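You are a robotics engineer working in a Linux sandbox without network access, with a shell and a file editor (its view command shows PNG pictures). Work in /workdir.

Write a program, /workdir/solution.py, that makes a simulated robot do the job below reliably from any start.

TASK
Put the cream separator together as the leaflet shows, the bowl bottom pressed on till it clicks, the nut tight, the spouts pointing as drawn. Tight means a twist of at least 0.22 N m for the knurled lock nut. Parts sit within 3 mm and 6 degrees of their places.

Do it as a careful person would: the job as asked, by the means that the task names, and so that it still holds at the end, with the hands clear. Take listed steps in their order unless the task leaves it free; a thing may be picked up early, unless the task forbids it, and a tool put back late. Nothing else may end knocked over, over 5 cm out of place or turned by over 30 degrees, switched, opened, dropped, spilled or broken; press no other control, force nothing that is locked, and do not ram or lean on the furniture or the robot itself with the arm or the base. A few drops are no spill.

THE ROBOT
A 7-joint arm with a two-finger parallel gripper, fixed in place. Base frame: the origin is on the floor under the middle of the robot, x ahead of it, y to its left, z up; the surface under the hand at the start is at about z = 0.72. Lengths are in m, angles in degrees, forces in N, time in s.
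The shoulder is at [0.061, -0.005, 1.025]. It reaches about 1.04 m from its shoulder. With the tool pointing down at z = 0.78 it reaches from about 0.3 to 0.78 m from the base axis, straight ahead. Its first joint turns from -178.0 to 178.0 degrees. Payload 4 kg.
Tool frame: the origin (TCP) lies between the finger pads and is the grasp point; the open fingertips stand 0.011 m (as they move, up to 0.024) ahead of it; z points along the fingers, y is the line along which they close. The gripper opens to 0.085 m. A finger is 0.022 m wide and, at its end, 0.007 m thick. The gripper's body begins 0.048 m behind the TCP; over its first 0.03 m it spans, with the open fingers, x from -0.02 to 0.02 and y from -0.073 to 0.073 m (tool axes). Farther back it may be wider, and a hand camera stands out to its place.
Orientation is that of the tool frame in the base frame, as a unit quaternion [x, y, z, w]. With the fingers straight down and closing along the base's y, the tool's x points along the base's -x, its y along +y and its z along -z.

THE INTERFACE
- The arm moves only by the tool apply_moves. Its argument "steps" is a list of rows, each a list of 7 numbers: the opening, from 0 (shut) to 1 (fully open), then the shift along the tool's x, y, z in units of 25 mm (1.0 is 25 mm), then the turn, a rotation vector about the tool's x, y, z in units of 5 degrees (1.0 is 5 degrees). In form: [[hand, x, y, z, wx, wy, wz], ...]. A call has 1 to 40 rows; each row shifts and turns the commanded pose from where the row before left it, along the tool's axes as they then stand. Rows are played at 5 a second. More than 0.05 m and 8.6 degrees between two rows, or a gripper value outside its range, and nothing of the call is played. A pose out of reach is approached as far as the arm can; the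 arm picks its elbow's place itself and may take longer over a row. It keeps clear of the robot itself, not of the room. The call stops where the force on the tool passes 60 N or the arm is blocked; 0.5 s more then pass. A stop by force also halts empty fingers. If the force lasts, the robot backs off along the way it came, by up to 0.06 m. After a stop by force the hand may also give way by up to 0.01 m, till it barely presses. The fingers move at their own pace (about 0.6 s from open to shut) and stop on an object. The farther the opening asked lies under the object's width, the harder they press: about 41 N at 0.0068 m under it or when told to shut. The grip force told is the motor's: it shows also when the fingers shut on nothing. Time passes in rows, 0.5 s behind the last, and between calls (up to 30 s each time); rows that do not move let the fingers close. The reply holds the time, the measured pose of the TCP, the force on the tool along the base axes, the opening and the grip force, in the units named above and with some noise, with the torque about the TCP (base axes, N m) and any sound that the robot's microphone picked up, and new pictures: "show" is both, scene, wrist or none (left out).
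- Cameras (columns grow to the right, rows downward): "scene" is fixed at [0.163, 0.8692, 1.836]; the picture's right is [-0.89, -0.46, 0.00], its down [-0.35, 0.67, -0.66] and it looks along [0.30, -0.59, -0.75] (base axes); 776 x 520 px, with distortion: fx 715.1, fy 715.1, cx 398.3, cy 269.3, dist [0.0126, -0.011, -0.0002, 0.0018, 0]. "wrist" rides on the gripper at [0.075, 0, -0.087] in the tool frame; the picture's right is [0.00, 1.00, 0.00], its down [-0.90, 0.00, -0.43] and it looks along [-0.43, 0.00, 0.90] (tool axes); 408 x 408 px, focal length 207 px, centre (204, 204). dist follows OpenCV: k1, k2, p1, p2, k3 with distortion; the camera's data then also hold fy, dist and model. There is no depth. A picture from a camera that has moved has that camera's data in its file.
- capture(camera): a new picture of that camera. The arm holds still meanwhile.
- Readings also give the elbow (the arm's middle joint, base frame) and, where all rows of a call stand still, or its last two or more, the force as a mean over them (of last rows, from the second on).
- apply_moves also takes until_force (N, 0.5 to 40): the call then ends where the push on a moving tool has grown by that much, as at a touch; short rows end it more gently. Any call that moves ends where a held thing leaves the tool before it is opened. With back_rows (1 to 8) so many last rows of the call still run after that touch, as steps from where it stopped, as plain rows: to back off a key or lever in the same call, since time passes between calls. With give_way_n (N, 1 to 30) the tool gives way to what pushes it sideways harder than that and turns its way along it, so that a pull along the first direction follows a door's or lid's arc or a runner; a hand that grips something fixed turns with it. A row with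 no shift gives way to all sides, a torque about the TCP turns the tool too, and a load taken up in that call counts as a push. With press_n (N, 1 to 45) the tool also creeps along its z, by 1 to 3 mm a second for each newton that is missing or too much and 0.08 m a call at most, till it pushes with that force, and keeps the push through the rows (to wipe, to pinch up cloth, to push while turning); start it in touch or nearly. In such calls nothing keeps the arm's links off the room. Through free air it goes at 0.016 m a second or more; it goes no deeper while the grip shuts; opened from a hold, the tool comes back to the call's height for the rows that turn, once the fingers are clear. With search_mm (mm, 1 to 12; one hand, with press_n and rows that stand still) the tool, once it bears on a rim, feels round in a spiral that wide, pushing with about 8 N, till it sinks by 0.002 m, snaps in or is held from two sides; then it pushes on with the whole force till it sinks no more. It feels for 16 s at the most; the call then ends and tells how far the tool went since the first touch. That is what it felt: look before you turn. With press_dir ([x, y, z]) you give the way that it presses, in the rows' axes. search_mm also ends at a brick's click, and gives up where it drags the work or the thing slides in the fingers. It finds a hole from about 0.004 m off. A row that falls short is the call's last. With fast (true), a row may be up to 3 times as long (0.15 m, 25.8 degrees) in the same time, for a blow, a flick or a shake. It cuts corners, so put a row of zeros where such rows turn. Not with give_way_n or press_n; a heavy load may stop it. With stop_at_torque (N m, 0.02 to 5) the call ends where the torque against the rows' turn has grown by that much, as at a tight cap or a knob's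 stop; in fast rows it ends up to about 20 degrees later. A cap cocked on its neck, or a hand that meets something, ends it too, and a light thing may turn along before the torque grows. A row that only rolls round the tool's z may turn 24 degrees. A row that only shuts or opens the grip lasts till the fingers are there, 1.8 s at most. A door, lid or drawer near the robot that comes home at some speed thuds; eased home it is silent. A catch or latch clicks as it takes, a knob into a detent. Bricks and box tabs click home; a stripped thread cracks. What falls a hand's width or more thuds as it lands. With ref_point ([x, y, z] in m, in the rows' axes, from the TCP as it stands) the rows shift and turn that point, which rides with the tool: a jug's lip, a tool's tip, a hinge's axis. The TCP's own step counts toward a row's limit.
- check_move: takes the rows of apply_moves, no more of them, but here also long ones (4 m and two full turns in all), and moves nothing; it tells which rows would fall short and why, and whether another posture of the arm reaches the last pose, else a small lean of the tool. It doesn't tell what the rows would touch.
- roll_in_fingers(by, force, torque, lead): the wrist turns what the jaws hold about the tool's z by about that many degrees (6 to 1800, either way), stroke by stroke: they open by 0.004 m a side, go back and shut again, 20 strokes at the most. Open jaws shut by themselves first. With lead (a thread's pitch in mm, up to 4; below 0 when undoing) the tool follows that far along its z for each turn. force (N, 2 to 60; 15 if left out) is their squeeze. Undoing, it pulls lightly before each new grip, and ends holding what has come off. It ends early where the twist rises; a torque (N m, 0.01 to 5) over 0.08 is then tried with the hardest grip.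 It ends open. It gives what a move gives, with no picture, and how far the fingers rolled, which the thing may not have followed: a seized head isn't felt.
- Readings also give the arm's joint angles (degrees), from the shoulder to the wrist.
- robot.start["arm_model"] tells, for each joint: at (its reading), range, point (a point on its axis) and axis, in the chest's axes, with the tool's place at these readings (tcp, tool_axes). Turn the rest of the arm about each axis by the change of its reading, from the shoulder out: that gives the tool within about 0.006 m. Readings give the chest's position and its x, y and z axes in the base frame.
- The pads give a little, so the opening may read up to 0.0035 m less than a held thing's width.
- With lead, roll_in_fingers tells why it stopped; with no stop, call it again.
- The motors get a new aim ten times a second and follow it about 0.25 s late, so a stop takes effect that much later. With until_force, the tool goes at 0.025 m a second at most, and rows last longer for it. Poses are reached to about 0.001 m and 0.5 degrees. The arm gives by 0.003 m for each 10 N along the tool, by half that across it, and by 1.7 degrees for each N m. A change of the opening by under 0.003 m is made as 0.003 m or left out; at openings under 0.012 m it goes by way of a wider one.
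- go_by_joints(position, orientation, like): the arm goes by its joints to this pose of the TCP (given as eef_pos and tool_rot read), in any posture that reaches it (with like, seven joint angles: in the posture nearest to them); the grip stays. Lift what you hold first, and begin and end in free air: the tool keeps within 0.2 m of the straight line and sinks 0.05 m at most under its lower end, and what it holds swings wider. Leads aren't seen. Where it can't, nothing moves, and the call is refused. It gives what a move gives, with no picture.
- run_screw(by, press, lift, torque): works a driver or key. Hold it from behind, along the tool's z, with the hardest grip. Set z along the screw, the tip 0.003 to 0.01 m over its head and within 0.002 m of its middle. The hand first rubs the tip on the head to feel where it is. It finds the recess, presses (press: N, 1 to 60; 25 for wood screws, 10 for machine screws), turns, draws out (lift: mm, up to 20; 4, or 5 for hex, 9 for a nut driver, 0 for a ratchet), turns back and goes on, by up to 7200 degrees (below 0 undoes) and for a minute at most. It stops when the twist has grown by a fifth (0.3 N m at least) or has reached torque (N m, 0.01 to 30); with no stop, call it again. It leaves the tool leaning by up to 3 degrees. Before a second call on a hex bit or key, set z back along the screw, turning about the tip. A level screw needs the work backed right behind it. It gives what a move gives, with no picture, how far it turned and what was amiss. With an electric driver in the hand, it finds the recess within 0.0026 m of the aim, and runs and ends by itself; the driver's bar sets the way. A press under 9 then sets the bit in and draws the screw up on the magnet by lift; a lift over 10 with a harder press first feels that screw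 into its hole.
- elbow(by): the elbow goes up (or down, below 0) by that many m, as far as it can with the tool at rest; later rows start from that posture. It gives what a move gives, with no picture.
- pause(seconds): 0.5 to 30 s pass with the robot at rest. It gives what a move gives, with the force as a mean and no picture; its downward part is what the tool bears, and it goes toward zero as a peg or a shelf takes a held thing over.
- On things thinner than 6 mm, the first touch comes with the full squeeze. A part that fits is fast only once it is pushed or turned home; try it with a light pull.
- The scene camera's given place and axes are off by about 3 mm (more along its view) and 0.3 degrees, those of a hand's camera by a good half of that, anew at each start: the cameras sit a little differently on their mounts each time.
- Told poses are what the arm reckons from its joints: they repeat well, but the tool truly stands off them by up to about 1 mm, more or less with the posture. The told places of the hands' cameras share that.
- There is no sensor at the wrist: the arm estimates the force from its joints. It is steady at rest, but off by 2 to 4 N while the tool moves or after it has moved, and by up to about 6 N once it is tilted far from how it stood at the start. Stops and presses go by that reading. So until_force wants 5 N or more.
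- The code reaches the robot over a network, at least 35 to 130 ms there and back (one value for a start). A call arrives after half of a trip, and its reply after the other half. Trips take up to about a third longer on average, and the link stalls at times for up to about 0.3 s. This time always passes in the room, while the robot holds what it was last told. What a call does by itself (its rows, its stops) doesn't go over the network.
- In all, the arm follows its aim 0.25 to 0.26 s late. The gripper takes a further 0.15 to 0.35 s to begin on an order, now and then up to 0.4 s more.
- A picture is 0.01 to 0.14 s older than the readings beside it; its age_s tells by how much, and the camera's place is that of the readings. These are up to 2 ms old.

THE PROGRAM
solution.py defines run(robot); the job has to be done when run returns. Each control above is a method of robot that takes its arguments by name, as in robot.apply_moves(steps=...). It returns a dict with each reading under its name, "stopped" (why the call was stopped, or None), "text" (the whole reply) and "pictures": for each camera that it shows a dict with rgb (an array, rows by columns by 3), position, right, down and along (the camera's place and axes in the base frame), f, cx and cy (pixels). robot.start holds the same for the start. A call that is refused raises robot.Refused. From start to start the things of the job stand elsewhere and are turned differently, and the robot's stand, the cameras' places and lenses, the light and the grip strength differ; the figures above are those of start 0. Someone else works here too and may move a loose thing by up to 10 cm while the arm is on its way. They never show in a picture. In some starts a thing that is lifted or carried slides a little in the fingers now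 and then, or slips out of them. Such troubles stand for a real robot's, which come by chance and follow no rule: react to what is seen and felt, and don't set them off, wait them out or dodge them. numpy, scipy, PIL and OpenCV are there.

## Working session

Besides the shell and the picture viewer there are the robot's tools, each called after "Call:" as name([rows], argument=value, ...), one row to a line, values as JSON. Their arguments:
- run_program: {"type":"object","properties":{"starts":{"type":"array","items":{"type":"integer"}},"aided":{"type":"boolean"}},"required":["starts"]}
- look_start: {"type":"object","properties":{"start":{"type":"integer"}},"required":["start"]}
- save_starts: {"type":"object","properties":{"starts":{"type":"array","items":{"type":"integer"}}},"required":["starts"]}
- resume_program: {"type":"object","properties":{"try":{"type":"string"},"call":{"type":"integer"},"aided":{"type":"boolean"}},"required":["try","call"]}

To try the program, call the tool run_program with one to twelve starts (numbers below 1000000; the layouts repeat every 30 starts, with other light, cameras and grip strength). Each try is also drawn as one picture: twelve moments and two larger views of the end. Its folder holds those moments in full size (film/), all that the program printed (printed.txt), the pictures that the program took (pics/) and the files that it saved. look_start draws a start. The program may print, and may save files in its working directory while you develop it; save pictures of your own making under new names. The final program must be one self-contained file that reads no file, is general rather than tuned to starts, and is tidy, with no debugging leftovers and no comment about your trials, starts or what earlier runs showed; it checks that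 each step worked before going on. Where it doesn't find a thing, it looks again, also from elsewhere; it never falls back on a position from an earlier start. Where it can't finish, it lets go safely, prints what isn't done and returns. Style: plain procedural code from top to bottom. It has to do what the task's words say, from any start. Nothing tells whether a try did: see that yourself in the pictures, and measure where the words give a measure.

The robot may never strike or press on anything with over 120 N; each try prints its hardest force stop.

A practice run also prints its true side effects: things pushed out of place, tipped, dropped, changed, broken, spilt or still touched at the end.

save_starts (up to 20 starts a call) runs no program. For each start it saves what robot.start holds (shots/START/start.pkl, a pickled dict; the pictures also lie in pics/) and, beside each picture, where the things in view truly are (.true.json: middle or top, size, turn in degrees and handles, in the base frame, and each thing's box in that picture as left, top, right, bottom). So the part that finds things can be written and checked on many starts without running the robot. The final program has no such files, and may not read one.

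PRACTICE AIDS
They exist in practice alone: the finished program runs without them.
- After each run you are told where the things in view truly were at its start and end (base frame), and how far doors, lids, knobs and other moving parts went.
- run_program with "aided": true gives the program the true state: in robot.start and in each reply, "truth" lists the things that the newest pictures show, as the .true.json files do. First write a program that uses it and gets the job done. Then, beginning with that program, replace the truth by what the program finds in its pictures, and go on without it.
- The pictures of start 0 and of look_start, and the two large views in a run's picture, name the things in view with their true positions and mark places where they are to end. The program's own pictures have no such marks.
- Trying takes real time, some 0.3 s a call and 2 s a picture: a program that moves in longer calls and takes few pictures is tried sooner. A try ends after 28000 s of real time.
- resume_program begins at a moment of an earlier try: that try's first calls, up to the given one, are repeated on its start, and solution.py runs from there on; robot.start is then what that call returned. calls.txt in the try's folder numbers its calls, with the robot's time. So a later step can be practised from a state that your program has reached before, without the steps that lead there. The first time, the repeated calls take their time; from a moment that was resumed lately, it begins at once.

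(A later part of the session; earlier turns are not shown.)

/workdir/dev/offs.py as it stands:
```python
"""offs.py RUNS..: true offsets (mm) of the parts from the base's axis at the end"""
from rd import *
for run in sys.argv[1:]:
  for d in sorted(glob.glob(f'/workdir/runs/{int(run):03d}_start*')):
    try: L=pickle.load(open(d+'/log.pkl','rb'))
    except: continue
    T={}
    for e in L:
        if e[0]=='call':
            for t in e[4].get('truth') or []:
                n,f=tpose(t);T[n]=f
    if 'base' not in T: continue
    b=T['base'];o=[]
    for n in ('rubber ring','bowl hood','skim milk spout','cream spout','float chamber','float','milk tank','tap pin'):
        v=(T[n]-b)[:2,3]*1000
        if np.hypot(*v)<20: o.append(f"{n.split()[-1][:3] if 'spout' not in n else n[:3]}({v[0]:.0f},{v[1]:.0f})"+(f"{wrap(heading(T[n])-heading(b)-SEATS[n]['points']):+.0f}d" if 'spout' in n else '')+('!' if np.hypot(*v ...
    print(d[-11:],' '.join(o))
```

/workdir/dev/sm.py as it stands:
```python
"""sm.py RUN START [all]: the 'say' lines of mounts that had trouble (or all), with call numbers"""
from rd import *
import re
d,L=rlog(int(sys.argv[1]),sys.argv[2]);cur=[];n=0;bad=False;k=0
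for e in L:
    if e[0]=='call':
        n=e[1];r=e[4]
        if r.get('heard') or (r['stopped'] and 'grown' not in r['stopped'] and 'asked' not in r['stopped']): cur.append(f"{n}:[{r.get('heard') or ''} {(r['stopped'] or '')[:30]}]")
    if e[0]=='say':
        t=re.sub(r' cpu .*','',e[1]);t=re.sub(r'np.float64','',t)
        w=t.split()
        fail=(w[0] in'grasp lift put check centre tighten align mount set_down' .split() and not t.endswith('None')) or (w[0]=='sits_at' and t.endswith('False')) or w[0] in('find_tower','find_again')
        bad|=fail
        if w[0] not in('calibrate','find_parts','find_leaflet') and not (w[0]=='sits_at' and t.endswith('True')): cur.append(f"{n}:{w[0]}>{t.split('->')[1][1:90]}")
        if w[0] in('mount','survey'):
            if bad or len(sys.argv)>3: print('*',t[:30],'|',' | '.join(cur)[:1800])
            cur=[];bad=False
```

Call:
run_program(starts=[83,84,85,87,88,116,119,102,90,91,92,93], aided=true)

```text
start 83: the program ran to its end; ended at 1034 s after 497 calls; force stops 0; side effects: none; picture: runs/048_start83/film.png
truly, at the start (base frame, m): separator base middle [0.58, 0.115, 0.77], turned -90.0 degrees; rubber ring middle [0.419, 0.37, 0.737], turned -85.0 degrees; cone disc middle [0.412, 0.451, 0.743], turned -85.0 degrees; cone disc middle [0.507, 0.297, 0.743], turned -85.0 degrees; cone disc middle [0.5, 0.378, 0.743], turned -85.0 degrees; cone disc middle [0.492, 0.458, 0.743], turned -85.0 degrees; cone disc middle [0.589, 0.304, 0.743], turned -85.0 degrees; cone disc middle [0.581, 0.385, 0.743], turned -85.0 degrees; top disc middle [0.454, 0.207, 0.731], turned 51.0 degrees; bowl hood middle [0.567, 0.581, 0.748], turned 54.0 degrees; skim milk spout middle [0.465, -0.092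, 0.765], turned -86.0 degrees; cream spout middle [0.434, -0.34, 0.741], turned -76.0 degrees; float chamber middle [0.639, -0.081, 0.744], turned -86.0 degrees; float middle [0.686, 0.476, 0.735], turned -160.0 degrees; milk tank middle [0.657, -0.259, 0.768], turned 70.0 degrees; tap pin middle [0.445, 0.525, 0.776], turned -85.0 degrees
truly, at the end (base frame, m): separator base middle [0.58, 0.114, 0.77], turned -90.0 degrees; skim milk spout middle [0.579, 0.147, 0.836], turned 180.0 degrees; cream spout middle [0.546, 0.114, 0.882], turned -90.0 degrees; float chamber middle [0.58, 0.113, 0.907], turned -74.0 degrees; milk tank middle [0.58, 0.114, 0.959], turned 112.0 degrees; tap pin middle [0.58, 0.114, 0.974], turned -117.0 degrees
The separator is put together.

start 84: the program ran to its end; ended at 1140 s after 529 calls; force stops 0; side effects: none; picture: runs/048_start84/film.png
truly, at the start (base frame, m): separator base middle [0.63, 0.115, 0.77], turned -90.0 degrees; rubber ring middle [0.479, 0.385, 0.737], turned -93.0 degrees; cone disc middle [0.483, 0.466, 0.743], turned -93.0 degrees; cone disc middle [0.556, 0.301, 0.743], turned -93.0 degrees; cone disc middle [0.56, 0.382, 0.743], turned -93.0 degrees; cone disc middle [0.563, 0.462, 0.743], turned -93.0 degrees; cone disc middle [0.638, 0.297, 0.743], turned -93.0 degrees; cone disc middle [0.642, 0.378, 0.743], turned -93.0 degrees; top disc middle [0.426, 0.309, 0.736], turned -176.0 degrees; bowl hood middle [0.799, 0.116, 0.743], turned -89.0 degrees; skim milk spout middle [0.534, -0.07, 0.765], turned -87.0 degrees; cream spout middle [0.458, -0.257, 0.741], turned -7.0 degrees; float chamber middle [0.707, -0.062, 0.744], turned -87.0 degrees; float middle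 [0.744, 0.553, 0.735], turned 42.0 degrees; milk tank middle [0.664, -0.309, 0.768], turned -77.0 degrees; tap pin middle [0.526, 0.535, 0.776], turned -93.0 degrees
truly, at the end (base frame, m): separator base middle [0.63, 0.115, 0.77], turned -90.0 degrees; skim milk spout middle [0.629, 0.149, 0.836], turned -180.0 degrees; cream spout middle [0.597, 0.115, 0.882], turned -89.0 degrees; float chamber middle [0.63, 0.115, 0.907], turned -76.0 degrees; milk tank middle [0.63, 0.115, 0.959], turned -35.0 degrees; tap pin middle [0.631, 0.116, 0.974], turned -126.0 degrees
float: it was set down to be taken anew
The separator is put together.

start 85: the program ran to its end; ended at 1111 s after 534 calls; force stops 0; side effects: none; picture: runs/048_start85/film.png
truly, at the start (base frame, m): separator base middle [0.58, 0.015, 0.77], turned -90.0 degrees; rubber ring middle [0.417, 0.275, 0.737], turned -93.0 degrees; cone disc middle [0.422, 0.356, 0.743], turned -93.0 degrees; cone disc middle [0.494, 0.19, 0.743], turned -93.0 degrees; cone disc middle [0.498, 0.27, 0.743], turned -93.0 degrees; cone disc middle [0.503, 0.351, 0.743], turned -93.0 degrees; cone disc middle [0.575, 0.185, 0.743], turned -93.0 degrees; cone disc middle [0.58, 0.265, 0.743], turned -93.0 degrees; top disc middle [0.621, 0.416, 0.744], turned -167.0 degrees; bowl hood middle [0.656, 0.18, 0.75], turned -93.0 degrees; skim milk spout middle [0.488, -0.192, 0.765], turned -90.0 degrees; cream spout middle [0.435, -0.422, 0.741], turned -73.0 degrees; float chamber middle [0.662, -0.192, 0.744], turned -90.0 degrees; float middle [0.714, 0.397, 0.735], turned -75.0 degrees; milk tank middle [0.642, -0.425, 0.768], turned 98.0 degrees; tap pin middle [0.466, 0.425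, 0.776], turned -93.0 degrees
truly, at the end (base frame, m): separator base middle [0.58, 0.015, 0.77], turned -90.0 degrees; skim milk spout middle [0.58, 0.048, 0.836], turned 180.0 degrees; cream spout middle [0.547, 0.015, 0.882], turned -90.0 degrees; float chamber middle [0.58, 0.015, 0.907], turned -72.0 degrees; milk tank middle [0.581, 0.015, 0.959], turned 133.0 degrees; tap pin middle [0.58, 0.015, 0.974], turned -136.0 degrees
skim milk spout: stopped in row 2: the held thing left the tool; the commanded pose is now the measured one
The separator is put together.

start 87: the program ran to its end; ended at 1195 s after 540 calls; force stops 0; side effects: none; picture: runs/048_start87/film.png
truly, at the start (base frame, m): separator base middle [0.58, -0.085, 0.77], turned -90.0 degrees; rubber ring middle [0.428, 0.178, 0.737], turned -90.0 degrees; cone disc middle [0.428, 0.259, 0.743], turned -90.0 degrees; cone disc middle [0.509, 0.097, 0.743], turned -90.0 degrees; cone disc middle [0.509, 0.178, 0.743], turned -90.0 degrees; cone disc middle [0.509, 0.259, 0.743], turned -90.0 degrees; cone disc middle [0.591, 0.097, 0.743], turned -90.0 degrees; cone disc middle [0.591, 0.178, 0.743], turned -90.0 degrees; top disc middle [0.63, 0.265, 0.744], turned -100.0 degrees; bowl hood middle [0.672, 0.097, 0.75], turned -90.0 degrees; skim milk spout middle [0.491, -0.271, 0.765], turned -90.0 degrees; cream spout middle [0.465, -0.461, 0.741], turned 166.0 degrees; float chamber middle [0.421, -0.094, 0.737], turned -57.0 degrees; float middle [0.669, 0.409, 0.728], turned -81.0 degrees; milk tank middle [0.692, -0.453, 0.768], turned 83.0 degrees; tap pin middle [0.468, 0.33, 0.776], turned -90.0 degrees
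truly, at the end (base frame, m): separator base middle [0.58, -0.085, 0.77], turned -90.0 degrees; skim milk spout middle [0.58, -0.052, 0.836], turned 180.0 degrees; cream spout middle [0.547, -0.085, 0.882], turned -91.0 degrees; float chamber middle [0.581, -0.085, 0.907], turned -95.0 degrees; milk tank middle [0.58, -0.085, 0.959], turned 60.0 degrees; tap pin middle [0.58, -0.086, 0.974], turned -144.0 degrees
lock nut: it is not where it was
float chamber: it did not come along
stepped aside
The separator is put together.

start 88: the program ran to its end; ended at 981 s after 401 calls; force stops 0; side effects: sep skim on the floor; picture: runs/048_start88/film.png
truly, at the start (base frame, m): separator base middle [0.58, 0.065, 0.77], turned -90.0 degrees; rubber ring middle [0.432, 0.313, 0.737], turned -88.0 degrees; cone disc middle [0.429, 0.394, 0.743], turned -88.0 degrees; cone disc middle [0.516, 0.235, 0.743], turned -88.0 degrees; cone disc middle [0.513, 0.316, 0.743], turned -88.0 degrees; cone disc middle [0.51, 0.397, 0.743], turned -88.0 degrees; cone disc middle [0.598, 0.238, 0.743], turned -88.0 degrees; cone disc middle [0.595, 0.319, 0.743], turned -88.0 degrees; top disc middle [0.62, 0.521, 0.735], turned -144.0 degrees; bowl hood middle [0.431, 0.083, 0.743], turned 11.0 degrees; skim milk spout middle [0.476, -0.136, 0.765], turned -90.0 degrees; cream spout middle [0.408, -0.371, 0.741], turned 178.0 degrees; float chamber middle [0.752, -0.081, 0.741], turned -175.0 degrees; float middle [0.682, 0.437, 0.735], turned -67.0 degrees; milk tank middle [0.64, -0.363, 0.768], turned 72.0 degrees; tap pin middle [0.466, 0.466, 0.776], turned -88.0 degrees
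truly, at the end (base frame, m): separator base middle [0.58, 0.065, 0.77], turned -90.0 degrees; rubber ring middle [0.58, 0.065, 0.818], turned -169.0 degrees; bowl hood middle [0.581, 0.065, 0.843], turned -88.0 degrees; skim milk spout middle [0.202, 0.183, 0.054], turned -29.0 degrees; cream spout middle [0.408, -0.371, 0.741], turned 178.0 degrees; float chamber middle [0.752, -0.081, 0.741], turned -175.0 degrees; float middle [0.682, 0.437, 0.735], turned -67.0 degrees; milk tank middle [0.64, -0.363, 0.768], turned 72.0 degrees; tap pin middle [0.466, 0.466, 0.776], turned -88.0 degrees; bowl bottom middle [0.58, 0.065, 0.842], turned -19.0 degrees; knurled lock nut middle [0.58, 0.065, 0.872], turned -148.0 degrees; grey draining board middle [0.546, -0.228, 0.723], turned -90.0 degrees
bowl hood: the held thing left the tool; the commanded pose is now the measured one
skim milk spout: stopped in row 3: the held thing left the tool; the commanded pose is now the measured one
Not done: skim milk spout, cream spout, float chamber, float, milk tank, tap pin (it was not found).

start 116: the program ran to its end; ended at 1051 s after 487 calls; force stops 0; side effects: none; picture: runs/048_start116/film.png
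truly, at the start (base frame, m): separator base middle [0.63, 0.015, 0.77], turned -90.0 degrees; rubber ring middle [0.478, 0.278, 0.737], turned -90.0 degrees; cone disc middle [0.478, 0.359, 0.743], turned -90.0 degrees; cone disc middle [0.559, 0.197, 0.743], turned -90.0 degrees; cone disc middle [0.559, 0.278, 0.743], turned -90.0 degrees; cone disc middle [0.559, 0.359, 0.743], turned -90.0 degrees; cone disc middle [0.641, 0.197, 0.743], turned -90.0 degrees; cone disc middle [0.641, 0.278, 0.743], turned -90.0 degrees; top disc middle [0.626, 0.449, 0.738], turned -36.0 degrees; bowl hood middle [0.868, 0.034, 0.743], turned 9.0 degrees; skim milk spout middle [0.532, -0.203, 0.765], turned -89.0 degrees; cream spout middle [0.483, -0.41, 0.741], turned -160.0 degrees; float chamber middle [0.706, -0.2, 0.744], turned -89.0 degrees; float middle [0.596, 0.536, 0.728], turned -107.0 degrees; milk tank middle [0.716, -0.376, 0.768], turned 115.0 degrees; tap pin middle [0.518, 0.43, 0.776], turned -90.0 degrees
truly, at the end (base frame, m): separator base middle [0.63, 0.015, 0.77], turned -90.0 degrees; skim milk spout middle [0.629, 0.049, 0.836], turned 180.0 degrees; cream spout middle [0.596, 0.015, 0.882], turned -91.0 degrees; float chamber middle [0.63, 0.015, 0.907], turned -71.0 degrees; milk tank middle [0.629, 0.015, 0.959], turned 105.0 degrees; tap pin middle [0.629, 0.015, 0.974], turned -133.0 degrees
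The separator is put together.

start 119: the program ran to its end; ended at 1083 s after 511 calls; force stops 0; side effects: none; picture: runs/048_start119/film.png
truly, at the start (base frame, m): separator base middle [0.53, 0.115, 0.77], turned -90.0 degrees; rubber ring middle [0.385, 0.366, 0.737], turned -85.0 degrees; cone disc middle [0.378, 0.446, 0.743], turned -85.0 degrees; cone disc middle [0.472, 0.292, 0.743], turned -85.0 degrees; cone disc middle [0.466, 0.372, 0.743], turned -85.0 degrees; cone disc middle [0.459, 0.453, 0.743], turned -85.0 degrees; cone disc middle [0.554, 0.298, 0.743], turned -85.0 degrees; cone disc middle [0.547, 0.379, 0.743], turned -85.0 degrees; top disc middle [0.355, 0.518, 0.738], turned -13.0 degrees; bowl hood middle [0.635, 0.305, 0.75], turned -85.0 degrees; skim milk spout middle [0.359, 0.1, 0.758], turned -169.0 degrees; cream spout middle [0.363, -0.286, 0.741], turned -5.0 degrees; float chamber middle [0.621, -0.09, 0.744], turned -89.0 degrees; float middle [0.555, 0.527, 0.735], turned -116.0 degrees; milk tank middle [0.617, -0.359, 0.766], turned 124.0 degrees; tap pin middle [0.413, 0.52, 0.776], turned -85.0 degrees
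truly, at the end (base frame, m): separator base middle [0.53, 0.114, 0.77], turned -90.0 degrees; skim milk spout middle [0.53, 0.149, 0.836], turned -179.0 degrees; cream spout middle [0.498, 0.115, 0.882], turned -91.0 degrees; float chamber middle [0.531, 0.114, 0.907], turned -75.0 degrees; milk tank middle [0.531, 0.115, 0.959], turned 166.0 degrees; tap pin middle [0.531, 0.115, 0.974], turned -131.0 degrees
skim milk spout: the fingers met something
The separator is put together.

start 102: the program ran to its end; ended at 1045 s after 488 calls; force stops 0; side effects: none; picture: runs/048_start102/film.png
truly, at the start (base frame, m): separator base middle [0.68, 0.015, 0.77], turned -90.0 degrees; rubber ring middle [0.528, 0.278, 0.737], turned -90.0 degrees; cone disc middle [0.528, 0.359, 0.743], turned -90.0 degrees; cone disc middle [0.609, 0.197, 0.743], turned -90.0 degrees; cone disc middle [0.609, 0.278, 0.743], turned -90.0 degrees; cone disc middle [0.609, 0.359, 0.743], turned -90.0 degrees; cone disc middle [0.691, 0.197, 0.743], turned -90.0 degrees; cone disc middle [0.691, 0.278, 0.743], turned -90.0 degrees; top disc middle [0.599, 0.51, 0.731], turned 38.0 degrees; bowl hood middle [0.516, -0.035, 0.743], turned 33.0 degrees; skim milk spout middle [0.582, -0.186, 0.765], turned -93.0 degrees; cream spout middle [0.5, -0.381, 0.741], turned 9.0 degrees; float chamber middle [0.755, -0.194, 0.744], turned -93.0 degrees; float middle [0.782, 0.421, 0.735], turned 81.0 degrees; milk tank middle [0.725, -0.425, 0.768], turned -113.0 degrees; tap pin middle [0.568, 0.43, 0.776], turned -90.0 degrees
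truly, at the end (base frame, m): separator base middle [0.68, 0.015, 0.77], turned -90.0 degrees; skim milk spout middle [0.678, 0.048, 0.836], turned -178.0 degrees; cream spout middle [0.646, 0.014, 0.882], turned -90.0 degrees; float chamber middle [0.68, 0.015, 0.907], turned -91.0 degrees; milk tank middle [0.68, 0.015, 0.959], turned -96.0 degrees; tap pin middle [0.68, 0.015, 0.974], turned -133.0 degrees
The separator is put together.

start 90: the program ran to its end; ended at 1116 s after 549 calls; force stops 0; side effects: none; picture: runs/048_start90/film.png
truly, at the start (base frame, m): separator base middle [0.58, -0.085, 0.77], turned -90.0 degrees; rubber ring middle [0.429, 0.169, 0.737], turned -89.0 degrees; cone disc middle [0.427, 0.25, 0.743], turned -89.0 degrees; cone disc middle [0.511, 0.09, 0.743], turned -89.0 degrees; cone disc middle [0.51, 0.171, 0.743], turned -89.0 degrees; cone disc middle [0.508, 0.252, 0.743], turned -89.0 degrees; cone disc middle [0.593, 0.091, 0.743], turned -89.0 degrees; cone disc middle [0.592, 0.172, 0.743], turned -89.0 degrees; top disc middle [0.574, 0.395, 0.731], turned 178.0 degrees; bowl hood middle [0.674, 0.093, 0.75], turned -89.0 degrees; skim milk spout middle [0.491, -0.276, 0.765], turned -85.0 degrees; cream spout middle [0.5, -0.507, 0.741], turned 175.0 degrees; float chamber middle [0.664, -0.261, 0.744], turned -85.0 degrees; float middle [0.667, 0.304, 0.735], turned 106.0 degrees; milk tank middle [0.713, -0.496, 0.766], turned -173.0 degrees; tap pin middle [0.466, 0.322, 0.776], turned -89.0 degrees
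truly, at the end (base frame, m): separator base middle [0.58, -0.085, 0.77], turned -90.0 degrees; skim milk spout middle [0.58, -0.052, 0.836], turned -179.0 degrees; cream spout middle [0.547, -0.086, 0.882], turned -89.0 degrees; float chamber middle [0.58, -0.084, 0.907], turned -64.0 degrees; milk tank middle [0.58, -0.085, 0.959], turned -135.0 degrees; tap pin middle [0.58, -0.084, 0.974], turned -143.0 degrees
bowl bottom: it is not where it was
The separator is put together.

start 91: the program ran to its end; ended at 1253 s after 479 calls; force stops 0; side effects: sep ring on the floor; picture: runs/048_start91/film.png
truly, at the start (base frame, m): separator base middle [0.63, -0.035, 0.77], turned -90.0 degrees; rubber ring middle [0.471, 0.233, 0.737], turned -91.0 degrees; cone disc middle [0.473, 0.314, 0.743], turned -91.0 degrees; cone disc middle [0.551, 0.151, 0.743], turned -91.0 degrees; cone disc middle [0.552, 0.232, 0.743], turned -91.0 degrees; cone disc middle [0.554, 0.313, 0.743], turned -91.0 degrees; cone disc middle [0.633, 0.15, 0.743], turned -91.0 degrees; cone disc middle [0.634, 0.231, 0.743], turned -91.0 degrees; top disc middle [0.519, 0.04, 0.731], turned 82.0 degrees; bowl hood middle [0.714, 0.149, 0.75], turned -91.0 degrees; skim milk spout middle [0.514, -0.271, 0.765], turned -78.0 degrees; cream spout middle [0.516, -0.427, 0.741], turned -168.0 degrees; float chamber middle [0.684, -0.235, 0.744], turned -78.0 degrees; float middle [0.764, 0.391, 0.734], turned 84.0 degrees; milk tank middle [0.754, -0.477, 0.767], turned 123.0 degrees; tap pin middle [0.514, 0.385, 0.776], turned -91.0 degrees
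truly, at the end (base frame, m): separator base middle [0.63, -0.035, 0.77], turned -90.0 degrees; rubber ring middle [0.314, -0.354, 0.002], turned 14.0 degrees; cone disc middle [0.473, 0.314, 0.743], turned -91.0 degrees; cone disc middle [0.551, 0.151, 0.743], turned -91.0 degrees; cone disc middle [0.552, 0.232, 0.743], turned -91.0 degrees; cone disc middle [0.554, 0.313, 0.743], turned -91.0 degrees; cone disc middle [0.633, 0.15, 0.743], turned -91.0 degrees; cone disc middle [0.634, 0.231, 0.743], turned -91.0 degrees; top disc middle [0.519, 0.04, 0.731], turned 82.0 degrees; bowl hood middle [0.714, 0.149, 0.75], turned -91.0 degrees; skim milk spout middle [0.514, -0.271, 0.765], turned -78.0 degrees; cream spout middle [0.516, -0.427, 0.741], turned -168.0 degrees; float chamber middle [0.684, -0.235, 0.744], turned -78.0 degrees; float middle [0.764, 0.391, 0.734], turned 84.0 degrees; milk tank middle [0.754, -0.477, 0.767], turned 123.0 degrees; tap pin middle [0.514, 0.385, 0.776], turned -91.0 degrees
bowl bottom: it is not where it was
rubber ring: the held thing left the tool; the commanded pose is now the measured one
rubber ring: it is not where it was
rubber ring: it is not where it was
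rubber ring: it is not where it was
rubber ring: it is not where it was
Not done: rubber ring, cone disc, cone disc, cone disc, cone disc, cone disc, cone disc, top disc, bowl hood, lock nut, skim milk spout, cream spout, float chamber, float, milk tank, tap pin (it was not found).

start 92: the program ran to its end; ended at 1027 s after 500 calls; force stops 0; side effects: none; picture: runs/048_start92/film.png
truly, at the start (base frame, m): separator base middle [0.53, 0.015, 0.77], turned -90.0 degrees; rubber ring middle [0.378, 0.278, 0.737], turned -90.0 degrees; cone disc middle [0.378, 0.359, 0.743], turned -90.0 degrees; cone disc middle [0.459, 0.197, 0.743], turned -90.0 degrees; cone disc middle [0.459, 0.278, 0.743], turned -90.0 degrees; cone disc middle [0.459, 0.359, 0.743], turned -90.0 degrees; cone disc middle [0.541, 0.197, 0.743], turned -90.0 degrees; cone disc middle [0.541, 0.278, 0.743], turned -90.0 degrees; top disc middle [0.481, 0.513, 0.731], turned -150.0 degrees; bowl hood middle [0.622, 0.197, 0.75], turned -90.0 degrees; skim milk spout middle [0.438, -0.195, 0.765], turned -87.0 degrees; cream spout middle [0.408, -0.394, 0.741], turned 99.0 degrees; float chamber middle [0.611, -0.186, 0.744], turned -87.0 degrees; float middle [0.376, 0.529, 0.728], turned 55.0 degrees; milk tank middle [0.659, -0.39, 0.768], turned 108.0 degrees; tap pin middle [0.418, 0.43, 0.776], turned -90.0 degrees
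truly, at the end (base frame, m): separator base middle [0.53, 0.015, 0.77], turned -90.0 degrees; skim milk spout middle [0.529, 0.049, 0.836], turned -180.0 degrees; cream spout middle [0.497, 0.013, 0.882], turned -89.0 degrees; float chamber middle [0.53, 0.015, 0.907], turned -70.0 degrees; milk tank middle [0.53, 0.015, 0.959], turned 138.0 degrees; tap pin middle [0.53, 0.016, 0.974], turned -132.0 degrees
The separator is put together.

start 93: the program ran to its end; ended at 1030 s after 489 calls; force stops 0; side effects: none; picture: runs/048_start93/film.png
truly, at the start (base frame, m): separator base middle [0.53, 0.065, 0.77], turned -90.0 degrees; rubber ring middle [0.362, 0.322, 0.737], turned -87.0 degrees; cone disc middle [0.358, 0.403, 0.743], turned -87.0 degrees; cone disc middle [0.447, 0.245, 0.743], turned -87.0 degrees; cone disc middle [0.443, 0.326, 0.743], turned -87.0 degrees; cone disc middle [0.439, 0.407, 0.743], turned -87.0 degrees; cone disc middle [0.529, 0.249, 0.743], turned -87.0 degrees; cone disc middle [0.525, 0.33, 0.743], turned -87.0 degrees; top disc middle [0.596, 0.505, 0.738], turned 149.0 degrees; bowl hood middle [0.61, 0.253, 0.75], turned -87.0 degrees; skim milk spout middle [0.449, -0.152, 0.765], turned -92.0 degrees; cream spout middle [0.389, -0.411, 0.74], turned -67.0 degrees; float chamber middle [0.76, -0.033, 0.737], turned -60.0 degrees; float middle [0.636, 0.365, 0.735], turned -51.0 degrees; milk tank middle [0.619, -0.335, 0.768], turned 165.0 degrees; tap pin middle [0.395, 0.476, 0.776], turned -87.0 degrees
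truly, at the end (base frame, m): separator base middle [0.53, 0.065, 0.77], turned -90.0 degrees; skim milk spout middle [0.53, 0.099, 0.836], turned -180.0 degrees; cream spout middle [0.497, 0.065, 0.882], turned -90.0 degrees; float chamber middle [0.531, 0.064, 0.907], turned -52.0 degrees; milk tank middle [0.531, 0.064, 0.959], turned -156.0 degrees; tap pin middle [0.531, 0.065, 0.974], turned -139.0 degrees
The separator is put together.
```

```bash
cd /workdir/dev; python3 offs.py 48; python3 sm.py 48 88 | tail -20 | cut -c1-220; echo; python3 sm.py 48 91 | head -30 | cut -c1-220; cat slips.py
```

```text
48_start102 rin(1,1) hoo(1,0) ski(-1,-0)+2d cre(-1,-1)+0d cha(0,0) flo(0,0) tan(0,0) pin(0,0)
48_start116 rin(-1,0) hoo(-1,-1) ski(-1,1)+0d cre(-1,-1)-1d cha(0,0) flo(0,0) tan(-1,0) pin(-1,0)
48_start119 rin(0,1) hoo(0,0) ski(1,2)+1d cre(1,0)-1d cha(1,0) flo(2,0) tan(1,1) pin(1,1)
048_start83 rin(0,1) hoo(-1,-1) ski(-1,-1)+0d cre(-0,0)+0d cha(0,-1) flo(1,-1) tan(0,0) pin(0,0)
048_start84 rin(1,1) hoo(2,0) ski(-1,0)+0d cre(0,1)+1d cha(0,0) flo(0,0) tan(0,0) pin(1,1)
048_start85 rin(0,1) hoo(0,0) ski(0,-1)+0d cre(1,0)+0d cha(0,0) flo(0,0) tan(1,0) pin(0,0)
048_start87 rin(1,1) hoo(1,-1) ski(0,-0)+0d cre(0,-1)-1d cha(1,0) flo(1,-1) tan(0,0) pin(0,-1)
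048_start88 rin(0,0) hoo(1,0)
048_start90 rin(1,0) hoo(-1,-1) ski(1,-0)+1d cre(0,-0)+1d cha(0,1) flo(1,1) tan(0,0) pin(0,1)
048_start91 
048_start92 rin(0,1) hoo(1,0) ski(-1,1)+0d cre(0,-1)+1d cha(0,0) flo(1,0) tan(0,0) pin(0,1)
048_start93 rin(0,0) hoo(1,-1) ski(0,1)+0d cre(0,0)+0d cha(1,-1) flo(1,-1) tan(1,-1) pin(1,0)
* mount bowl hood -> None | 247:plan_grip>w60 d8 (-0.1,-0.1,26.8)l0.0h-150 | 250:plan_grip>w60 d8 (-0.0,-0.0,26.8)l0.0h-150 | 255:grasp>None | 258:lift>None | 259:[ the held thing left the tool; ] | 259:put>the held thin
* mount skim milk spout -> it wa | 336:plan_grip>w4 d8 (34.1,-40.6,86.5)l0.0h-140 | 341:plan_grip>w4 d8 (34.1,-40.6,86.5)l0.0h-140 | 346:grasp>None | 348:[ stopped in row 3: the held thi] | 348:lift>stopped in row 3: the

* mount bowl bottom -> None | 18:plan_grip>w15.4 d12 (0.0,0.0,46.5)l0.0h-170 | 21:plan_grip>w15.4 d12 (0.0,0.0,46.5)l0.0h-170 | 23:grasp>it is not where it was | 23:put>it is not where it was | 33:candidates>[(0.59, '(63
* mount rubber ring -> it was no | 66:plan_grip>w6 d4.5 (28.4,-0.1,22.1)l0.0h-90 | 70:plan_grip>w6 d4.5 (28.4,-0.0,22.1)l0.0h-90 | 75:grasp>None | 78:lift>None | 80:[thud the held thing left the tool; ] | 80:put>the held
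"""slips.py RUNS..: each loss of a held part, with the grip it had"""
from rd import *
for run in sys.argv[1:]:
  for d in sorted(glob.glob(f'/workdir/runs/{int(run):03d}_start*')):
    try: L=pickle.load(open(d+'/log.pkl','rb'))
    except: continue
    g='';n=0;prev=None;w=None
    for e in L:
        if e[0]=='say' and e[1].startswith('plan_grip'): g=e[1].split(' cpu')[0][10:]
        if e[0]=='call':
            r=e[4]
            if (r['stopped'] and 'left the tool' in r['stopped']) or 'thud' in (r.get('heard') or ''):
                print(d[-11:],e[1],e[2][:5],g,'| w',round(prev['width']*1000,1),round(prev['gripper_force']),'z',r['eef_pos'][2],r.get('heard'),(r['stopped'] or '')[:12])
            prev=r
        if e[0]=='say' and ('not in the hand' in e[1] or 'missed it' in e[1]) and e[1].split()[0]=='put': print(d[-11:],'  ',g,'|',e[1][:60])
```

```bash
cd /workdir/dev; cat src/f_arm.py
```

```text
def arm_at(angles):
    """The tool's pose at these joint angles, and a point on each joint's axis with that axis."""
    model = STATE["robot"].start["arm_model"]
    frame, points, axes = pose(STATE["reading"]["chest position"]), [], []
    for angle, at, point, axis in zip(angles, model["at"], np.array(model["point"]), np.array(model["axis"])):
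        points.append(apply(frame, point))
        axes.append(frame[:3, :3] @ axis)
        turn = rot(axis / np.linalg.norm(axis) * np.radians(angle - at))
        frame = frame @ pose(point - turn @ point, turn)
    return frame @ pose(model["tcp"], np.transpose(model["tool_axes"])), np.array(points), np.array(axes)


def joints_for(target):
    """Joint angles that reach this pose with the elbow up, or None."""
    reach = np.linalg.norm(apply(target, -WRIST * UP) - SHOULDER)
    if not 0.27 < reach < 0.722:
        return None
    angles = np.array([bearing(target), 35, 0, 75, 0, 65, wrap(heading(target @ DOWN) - bearing(target))])
    for _ in range(40):
        frame, points, axes = arm_at(angles)
        error = np.r_[target[:3, 3] - frame[:3, 3], 0.3 * rotvec(target[:3, :3] @ frame[:3, :3].T)]
        if np.linalg.norm(error) < 3e-4:
            angles = wrap(angles)
            low, high = np.transpose(STATE["robot"].start["arm_model"]["range"])
            return angles if (angles > low + 4).all() and (angles < high - 4).all() else None
        slope = np.r_[np.cross(axes, frame[:3, 3] - points).T, 0.3 * axes.T] * [1, 1, 0, 1, 1, 1, 1]
        step = np.degrees(slope.T @ np.linalg.solve(slope @ slope.T + 1e-4 * np.eye(6), error))
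        angles = angles + step * min(1, 25 / abs(step).max())
    return None


def bearing(frame):
    """The direction in which the shoulder sees this place."""
    return np.degrees(np.arctan2(frame[1, 3] - SHOULDER[1], frame[0, 3] - SHOULDER[0]))


def hand_over(place, tilt=0, turn=0):
    """The tool at this place with the camera on its outer side, leaning outward and turned by so much."""
    return pose(place, rot_z(bearing(pose(place))) @ rot([0, -np.radians(tilt), 0]) @ rot_z(turn)) @ DOWN


def in_reach(frame):
    """The same pose, drawn in towards the shoulder or pushed out from it as far as the arm needs."""
    outward = rot_z(bearing(frame))[:, 0]
    for shift in sorted(np.arange(-0.3, 0.15, 0.02), key=abs):
        if joints_for(shifted(frame, outward * shift)) is not None:
            return shifted(frame, outward * shift)
    return None


def hand_balls(width):
    """Balls (x, y, z, radius) in the tool frame that fill the fingers, the gripper, its camera and the wrist."""
    tip, gap = fingertip(width) / MM, width / 2 / MM
    finger = [(x, gap + 3.7, tip - back, 4) for x in (-7.5, 0, 7.5) for back in (3.7, 11, 19)]
    finger += [(x, gap + 8, tip - 30, 8) for x in (-4, 4)]
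    finger += [(0, gap + 19, tip - 46, 14), (0, 0.55 * gap + 36, tip - 65, 14), (0, 50, -82, 18)]
    body = [(0, 0, -88, 38), (0, 0, -125, 42), (80, 0, -97, 34), (45, 0, -128, 30)]
    body += [(0, 0, z, 48) for z in (-170, -210, -250, -290)]
    return np.array(finger + [(x, -y, z, r) for x, y, z, r in finger] + body) * MM


def part_balls(name, grip):
    """Small balls in the tool frame around a part that the hand holds."""
    rings = [circle(radius, height, 16) + [x, 0, 0] for x, radius, low, high in PARTS[name]["bulk"]
             for height in (low, (low + high) / 2, high)]
    points = apply(grip, np.vstack([np.zeros(3), *rings]) * MM)
    return np.c_[points, np.full(len(points), MM)]


def room_around(centres, radii, skip=()):
    """How near each of these sets of balls comes to the table, the leaflet, the wall and the things."""
    gap = np.where(radii > 0.01, centres[..., 2] - TABLE - TRAY, 1.0)
    for thing in STATE["things"] + STATE["racks"]:
        if thing["frame"] is not None and not any(thing is other for other in skip):
            x, y, z = np.moveaxis(apply(inverse(thing["frame"]), centres), 2, 0) / MM
            for offset, radius, low, high in PARTS[thing["name"]]["bulk"]:
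                out, over = np.hypot(x - offset, y) - radius, np.maximum(low - z, z - high)
                distance = np.hypot(np.maximum(out, 0), np.maximum(over, 0)) + np.minimum(np.maximum(out, over), 0)
                gap = np.minimum(gap, distance * MM)
            if thing["name"] == "base":
                gap = np.minimum(gap, (abs(np.dstack([x, y, z])) * MM - PLATE).max(2))
    if STATE["leaflet"] is not None:
        width, back, up = SHEET
        x, y, z = np.moveaxis(apply(inverse(STATE["leaflet"]), centres), 2, 0)
        gap = np.minimum(gap, np.max([(z * back - x * up) / np.hypot(back, up), abs(y) - width / 2, z - up], 0) - 0.008)
        front, right, _ = np.moveaxis(apply(inverse(STATE["table"]), centres), 2, 0)
        beside = np.minimum(front - WINDOW[0], WINDOW[1] - front)
        gap = np.minimum(gap, np.minimum(WALL - right, np.maximum(CURTAINS - right, beside)))
    return (gap - radii).min(1)


def clearance(tools, balls, skip=()):
    """The room around these balls in the tool frame at each of these poses of the tool."""
    tools = np.asarray(tools)
    return room_around(np.einsum("pij,nj->pni", tools[:, :3, :3], balls[:, :3]) + tools[:, None, :3, 3],
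                       balls[:, 3], skip)


def hand_clearance(tools, width=None):
    """The room around the hand and what it holds at each of these poses."""
    balls, held = hand_balls(width or STATE["reading"]["width"]), STATE["held"]
    if held:
        balls = np.vstack([balls, part_balls(held["name"], STATE["grip"])])
    return clearance(tools, balls, [held])


def forearm_clearance(postures):
    joints = np.array([arm_at(angles)[1] for angles in postures])
    return room_around(np.linspace(joints[:, 3], joints[:, 5], 7, axis=1), np.full(7, 0.055))


def reachable(targets):
    """Whether the arm reaches all these poses in much the same posture, with its forearm clear."""
    postures = []
    for target in targets:
        postures.append(joints_for(target))
        if postures[-1] is None or forearm_clearance(postures[-1:])[0] < 0.005:
            return False
    return np.ptp(postures, axis=0).max() < 60


def call(control, **arguments):
    """Uses one of the robot's controls and keeps its reading; a refusal counts as a stop."""
    try:
        STATE["reading"] = getattr(STATE["robot"], control)(**arguments)
    except STATE["robot"].Refused as refusal:
        STATE["reading"] = dict(STATE["reading"], stopped=f"refused: {refusal}", heard=None)
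    STATE["sounds"] += STATE["reading"].get("heard") or ""
    STATE["pinching"] &= "left the tool" not in (STATE["reading"]["stopped"] or "")
    return STATE["reading"]


def tool():
    return pose(STATE["reading"]["eef_pos"], Rotation.from_quat(STATE["reading"]["tool_rot"]).as_matrix())


def still(rows):
    return [[STATE["opening"], 0, 0, 0, 0, 0, 0]] * rows


def look():
    reading = call("apply_moves", steps=still(1), show="wrist")
    return make_view(reading["pictures"]["wrist"], tool(), reading["width"])


def set_opening(width):
    opening = float(np.clip(width / SPAN, 0, 1))
    if opening != STATE["opening"]:
        STATE.update(opening=opening, pinching=False)
        call("apply_moves", steps=still(2))


def move(target, pace=0.03, **options):
    """Goes straight to this pose in rows of at most this length; tells why it was stopped, or None."""
    for _ in range(2):
        start = STATE["aim"]
        way, turn = target[:3, 3] - start[:3, 3], rotvec(start[:3, :3].T @ target[:3, :3])
        count = int(min(max(np.linalg.norm(way) / pace, np.degrees(np.linalg.norm(turn)) / 6), 39)) + 1
        rows = [[STATE["opening"], *(way @ start[:3, :3] @ rot(turn * i / count) / count / 0.025),
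                 *(np.degrees(turn) / count / 5)] for i in range(count)]
        stopped = call("apply_moves", steps=np.array(rows).tolist(), **options)["stopped"]
        share = np.clip((tool() - start)[:3, 3] @ way / (way @ way + 1e-12), 0, 1) if stopped else 1
        STATE["aim"] = pose(start[:3, 3] + share * way, start[:3, :3] @ rot(share * turn))
        if np.linalg.norm((tool() - STATE["aim"])[:3, 3]) < 0.004:
            break
        STATE["aim"] = tool()
        if stopped:
            break
    return stopped


def rise(by, pace=0.03, **options):
    return move(shifted(STATE["aim"], UP * by), pace, **options)


def step_aside():
    """Goes sideways by the least that leaves the way up free, as from under a spout."""
    column = np.outer(np.arange(0, 0.2, 0.02), UP)
    for far in np.arange(0, 0.15, 0.02):
        ways = circle(far, 0, 12 if far else 1)
        rooms = [hand_clearance([shifted(tool(), step) for step in [*np.linspace(0, way, 8), *(way + column)]])
                 for way in ways]
        for room, way in sorted(zip(rooms, ways), key=lambda option: -option[0][4:].min()):
            if room.min() > min(room[0], 0.01) - 0.004 and (not far or reachable([shifted(tool(), way)])):
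                return move(shifted(tool(), way), 0.008, until_force=7) if far else None
    return None


def back_off():
    """Goes up till the hand, with what it holds or else wide open, is clear of everything."""
    step_aside()
    heights = np.arange(0.04, 0.2, 0.01)
    room = hand_clearance([shifted(tool(), UP * height) for height in heights], None if STATE["held"] else SPAN)
    return rise(heights[np.argmax(room >= min(0.012, room.max()))], 0.02)


def feel(control, **arguments):
    """Uses a control that finds its own way, and goes on from where it ends."""
    reading = call(control, **arguments)
    STATE["aim"] = tool()
    return reading


def swing(target, angles):
    """Goes by the joints to this pose and posture, in stages if the robot refuses the whole way at once."""
    for stages in (1, 8):
        postures = np.linspace(STATE["reading"]["joint angles"], angles, stages + 1)[1:]
        for stop, posture in zip([arm_at(posture)[0] for posture in postures[:-1]] + [target], postures):
            orientation = Rotation.from_matrix(stop[:3, :3]).as_quat()
            stopped = call("go_by_joints", position=stop[:3, 3].tolist(), orientation=orientation.tolist(),
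                           like=posture.tolist())["stopped"]
            STATE["aim"] = tool() if stopped else stop
            if stopped:
                break
        if not stopped or "refused" not in stopped:
            break
    return stopped


def way_to(target, upright):
    """Poses and postures on the lowest clear way to the target, with the hand upright halfway if asked; or None."""
    start, ways = tool(), []
    for height in (0, 0.9, 0.96, 1.02, 1.08, 1.14, 1.2)[upright:]:
        leave, come = ([in_reach(at_height(end, height))] * bool(height > end[2, 3] + 0.01) for end in (start, target))
        halfway = [in_reach(hand_over([*(start + target)[:2, 3] / 2, height]))] if upright else []
        stops = leave + halfway + come + [target]
        angles = [None if stop is None else joints_for(stop) for stop in stops]
        if all(a is not None for a in angles):
            legs = zip([STATE["reading"]["joint angles"]] + angles, angles)
            postures = np.vstack([np.linspace(a, b, 30) for a, b in legs])
            path = np.array([arm_at(posture)[0] for posture in postures])
            room = np.minimum(hand_clearance(path), forearm_clearance(postures))
            near_ends = [room[i] + 0.1 * np.linalg.norm(path[:, :2, 3] - path[i, :2, 3], axis=1) for i in (0, -1)]
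            ways.append(((room - np.minimum(np.min(near_ends, 0), 0.025)).min(), list(zip(stops, angles))))
            if ways[-1][0] > -0.003:
                break
    return max([(-0.015, None), *ways], key=lambda way: way[0])[1]


def travel(target):
    """Goes to a pose in free air; tells why it did not get there, or None."""
    if target is None or hand_clearance([target])[0] < -0.002:
        return "there is no room for the hand"
    for upright in (False, True):
        way = way_to(target, upright)
        trouble = None if way else "refused: there is no clear way"
        for stop, angles in way or []:
            trouble = trouble or swing(stop, angles)
        if trouble is None or "refused" not in trouble:
            break
    return trouble
```

View /workdir/runs/048_start88/film.png

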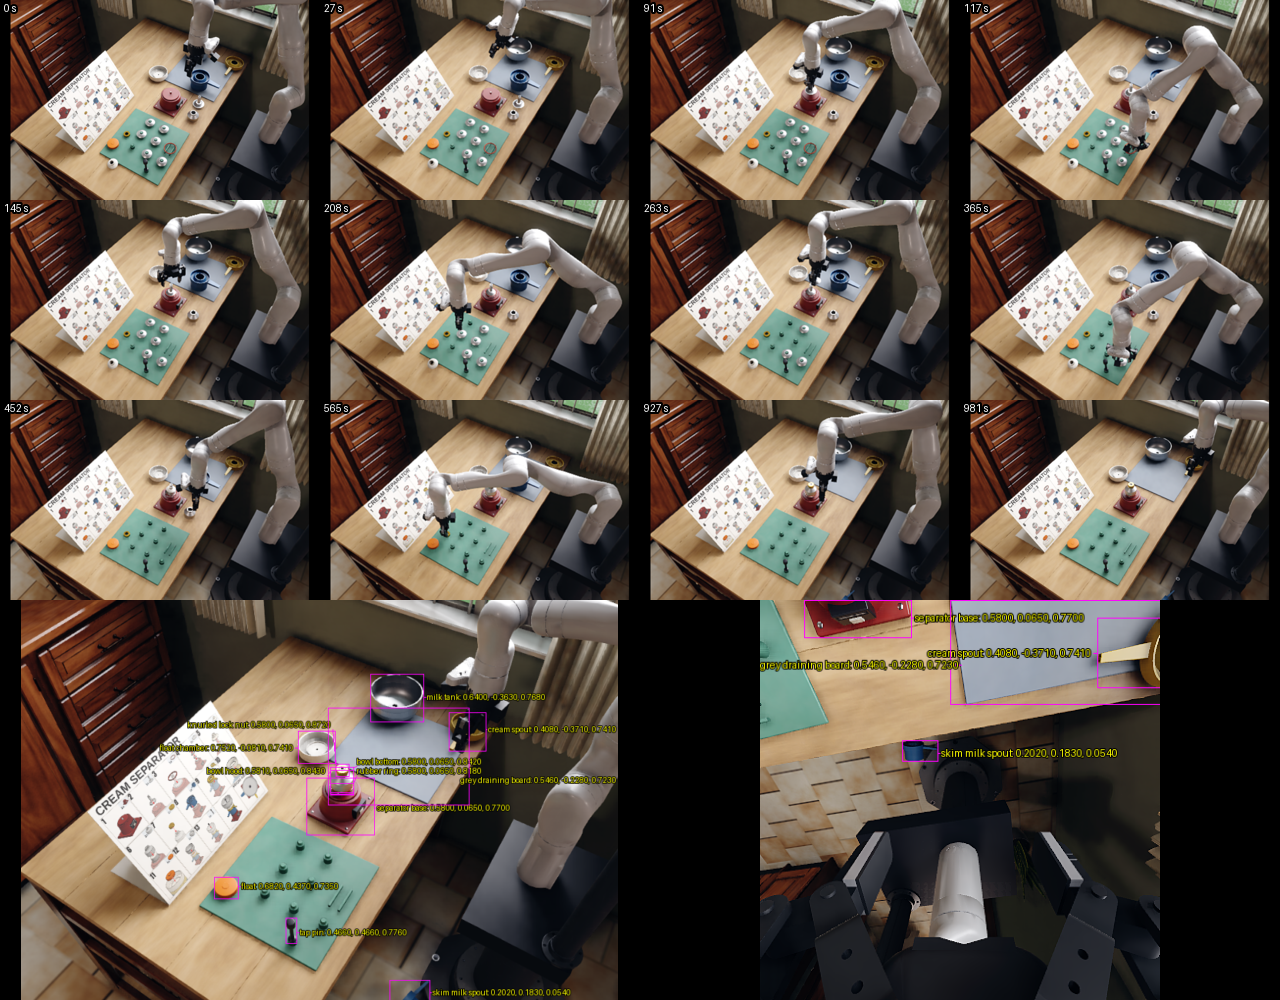

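```bash
cd /workdir/dev; python3 rd.py 48 88 335 356 | cut -c1-230 | head -50; cat tr.py | head -20
```

```text
335 apply t776 (580.0,65.4,928.6) l0.6 h-132.2 F[-1, 1, -1] w41.7/0  
    fit lock nut v[336] q0.55 (579.0,63.7,865.7) l0.1 h179.9 d[-1.0, -0.6, -0.3] 
    fit lock nut v[336] q0.56 (579.1,63.6,865.8) l2.4 h179.9 d[-0.8, -0.7, -0.2] 
    fit lock nut v[336] q0.59 (579.2,63.4,866.0) l4.3 h179.8 d[-0.7, -0.9, 0.0] 
  # sits_at lock nut -> True cpu 0.1
  # check lock nut -> None cpu 0.1
  # tighten lock nut -> None cpu 0.4
  # mount lock nut -> None cpu 3.8
  # plan_grip skim milk spout -> w4 d8 (34.1,-40.6,86.5)l0.0h-140 cpu 5.9
337 apply t785 (580.1,65.4,928.6) l0.6 h-132.2 F[-1, 1, -1] w13.7/0   mean force=[-1.15, 0.81, -0.72]
338 go_by t787 (580.5,65.1,960.2) l0.8 h-132.2 F[0, -1, 1] w13.7/0  
339 go_by t797 (475.5,-95.6,960.1) l0.2 h39.9 F[1, 0, 2] w13.7/0  
340 go_by t799 (475.1,-95.7,900.6) l0.2 h39.9 F[-1, -1, 0] w13.7/0  
    fit skim milk spout v[341] q0.75 (508.6,-136.0,726.9) l0.5 h179.7 d[-0.4, -0.4, 0.2] err[-0.7, 0.2, 0.4] z726.5 tilt0
    fit skim milk spout v[341] q0.75 (508.9,-135.7,727.0) l0.1 h179.8 d[0.1, 0.1, 0.0] err[-0.6, 0.4, 0.5] z726.5 tilt0
    fit skim milk spout v[341] q0.75 (508.6,-136.0,726.9) l0.4 h179.7 d[-0.3, -0.3, -0.1] err[-0.7, 0.2, 0.4] z726.5 tilt0
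    fit skim milk spout v[341] q0.75 (508.9,-135.7,727.0) l0.1 h179.8 d[0.1, 0.1, 0.0] err[-0.6, 0.4, 0.5] z726.5 tilt0
  # plan_grip skim milk spout -> w4 d8 (34.1,-40.6,86.5)l0.0h-140 cpu 6.3
342 apply t809 (474.8,-94.9,840.4) l0.2 h39.9 F[0, -2, 1] w13.7/0 {'until_force': 12} 
    fit skim milk spout v[343] q0.64 (508.7,-136.2,726.5) l0.4 h178.6 d[-0.2, -0.5, -0.5] err[-0.6, -0.1, 0.0] z726.5 tilt0
    fit skim milk spout v[343] q0.63 (509.0,-135.8,726.8) l0.1 h178.4 d[0.1, 0.3, -0.2] err[-0.5, 0.2, 0.3] z726.5 tilt0
    fit skim milk spout v[341, 343] q0.69 (508.6,-136.1,726.7) l0.5 h178.8 d[-0.4, -0.3, -0.1] err[-0.7, 0.1, 0.2] z726.5 tilt0
    fit skim milk spout v[341, 343] q0.69 (508.9,-135.8,726.9) l0.2 h178.9 d[0.1, 0.1, -0.1] err[-0.5, 0.3, 0.4] z726.5 tilt0
344 apply t811 (475.1,-94.2,833.6) l0.2 h38.8 F[-1, -1, 0] w13.7/0 {'until_force': 12} 
345 apply t812 (475.8,-93.7,813.4) l0.2 h38.9 F[0, -2, 0] w13.7/0 {'until_force': 7} 
346 apply t814 (476.0,-93.9,813.4) l0.2 h38.8 F[-1, -1, 1] w3.9/41   mean force=[-0.41, -1.32, 1.13]
  # grasp skim milk spout -> None cpu 12.7
347 apply t816 (475.7,-93.3,843.4) l0.2 h38.9 F[1, 0, -1] w3.9/41 {'until_force': 20} 
348 apply t817 (475.8,-94.4,883.6) l0.2 h38.9 F[-1, 0, 2] w0.0/36  stopped in row 3: the held thing left the tool; the commanded pose is now the measured one
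  # lift skim milk spout -> stopped in row 3: the held thing left the tool; the commanded pose is now the measured one cpu 0.0
  # put skim milk spout -> stopped in row 3: the held thing left the tool; the commanded pose is now the measured one cpu 12.7
349 apply t819 (475.8,-94.3,883.5) l0.2 h38.9 F[-1, 0, 2] w14.0/0   mean force=[-0.77, -0.44, 2.07] heard=thud, thud
350 apply t820 (475.7,-94.0,923.7) l0.1 h38.9 F[-1, 0, 0] w14.0/0  
351 apply t822 (475.7,-94.0,923.4) l0.1 h38.9 F[-1, 0, 0] w85.0/0   mean force=[-0.92, -0.08, -0.03]
352 go_by t825 (450.7,47.7,1019.9) l20.0 h7.7 F[-2, -2, 1] w85.0/0  
354 go_by t828 (552.7,-40.5,1019.3) l9.9 h-4.0 F[-2, -1, -1] w85.0/0  
356 go_by t831 (618.8,70.9,1020.0) l0.2 h7.7 F[-2, -3, 0] w85.0/0  
"""tr.py RUN START name [a b]: true poses of a part whenever they change, with the step at work"""
from rd import *
d,L=rlog(int(sys.argv[1]),sys.argv[2]);last=None;ctx=''
a,b=(int(sys.argv[4]),int(sys.argv[5])) if len(sys.argv)>4 else (0,9999)
for e in L:
    if e[0]=='enter' and e[1]!='sits_at': ctx=f"{e[1]} {e[2]}"
    if e[0]=='call' and e[4].get('truth') and a<=e[1]<=b:
        v=[(t['centre'],t['tilt'],t.get('yaw')) for t in e[4]['truth'] if t['name']==sys.argv[3]]
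        if v and v!=last: print(e[1],e[2][:5],ctx,*v,fmt(tl(e[4])@DOWN));last=v
```

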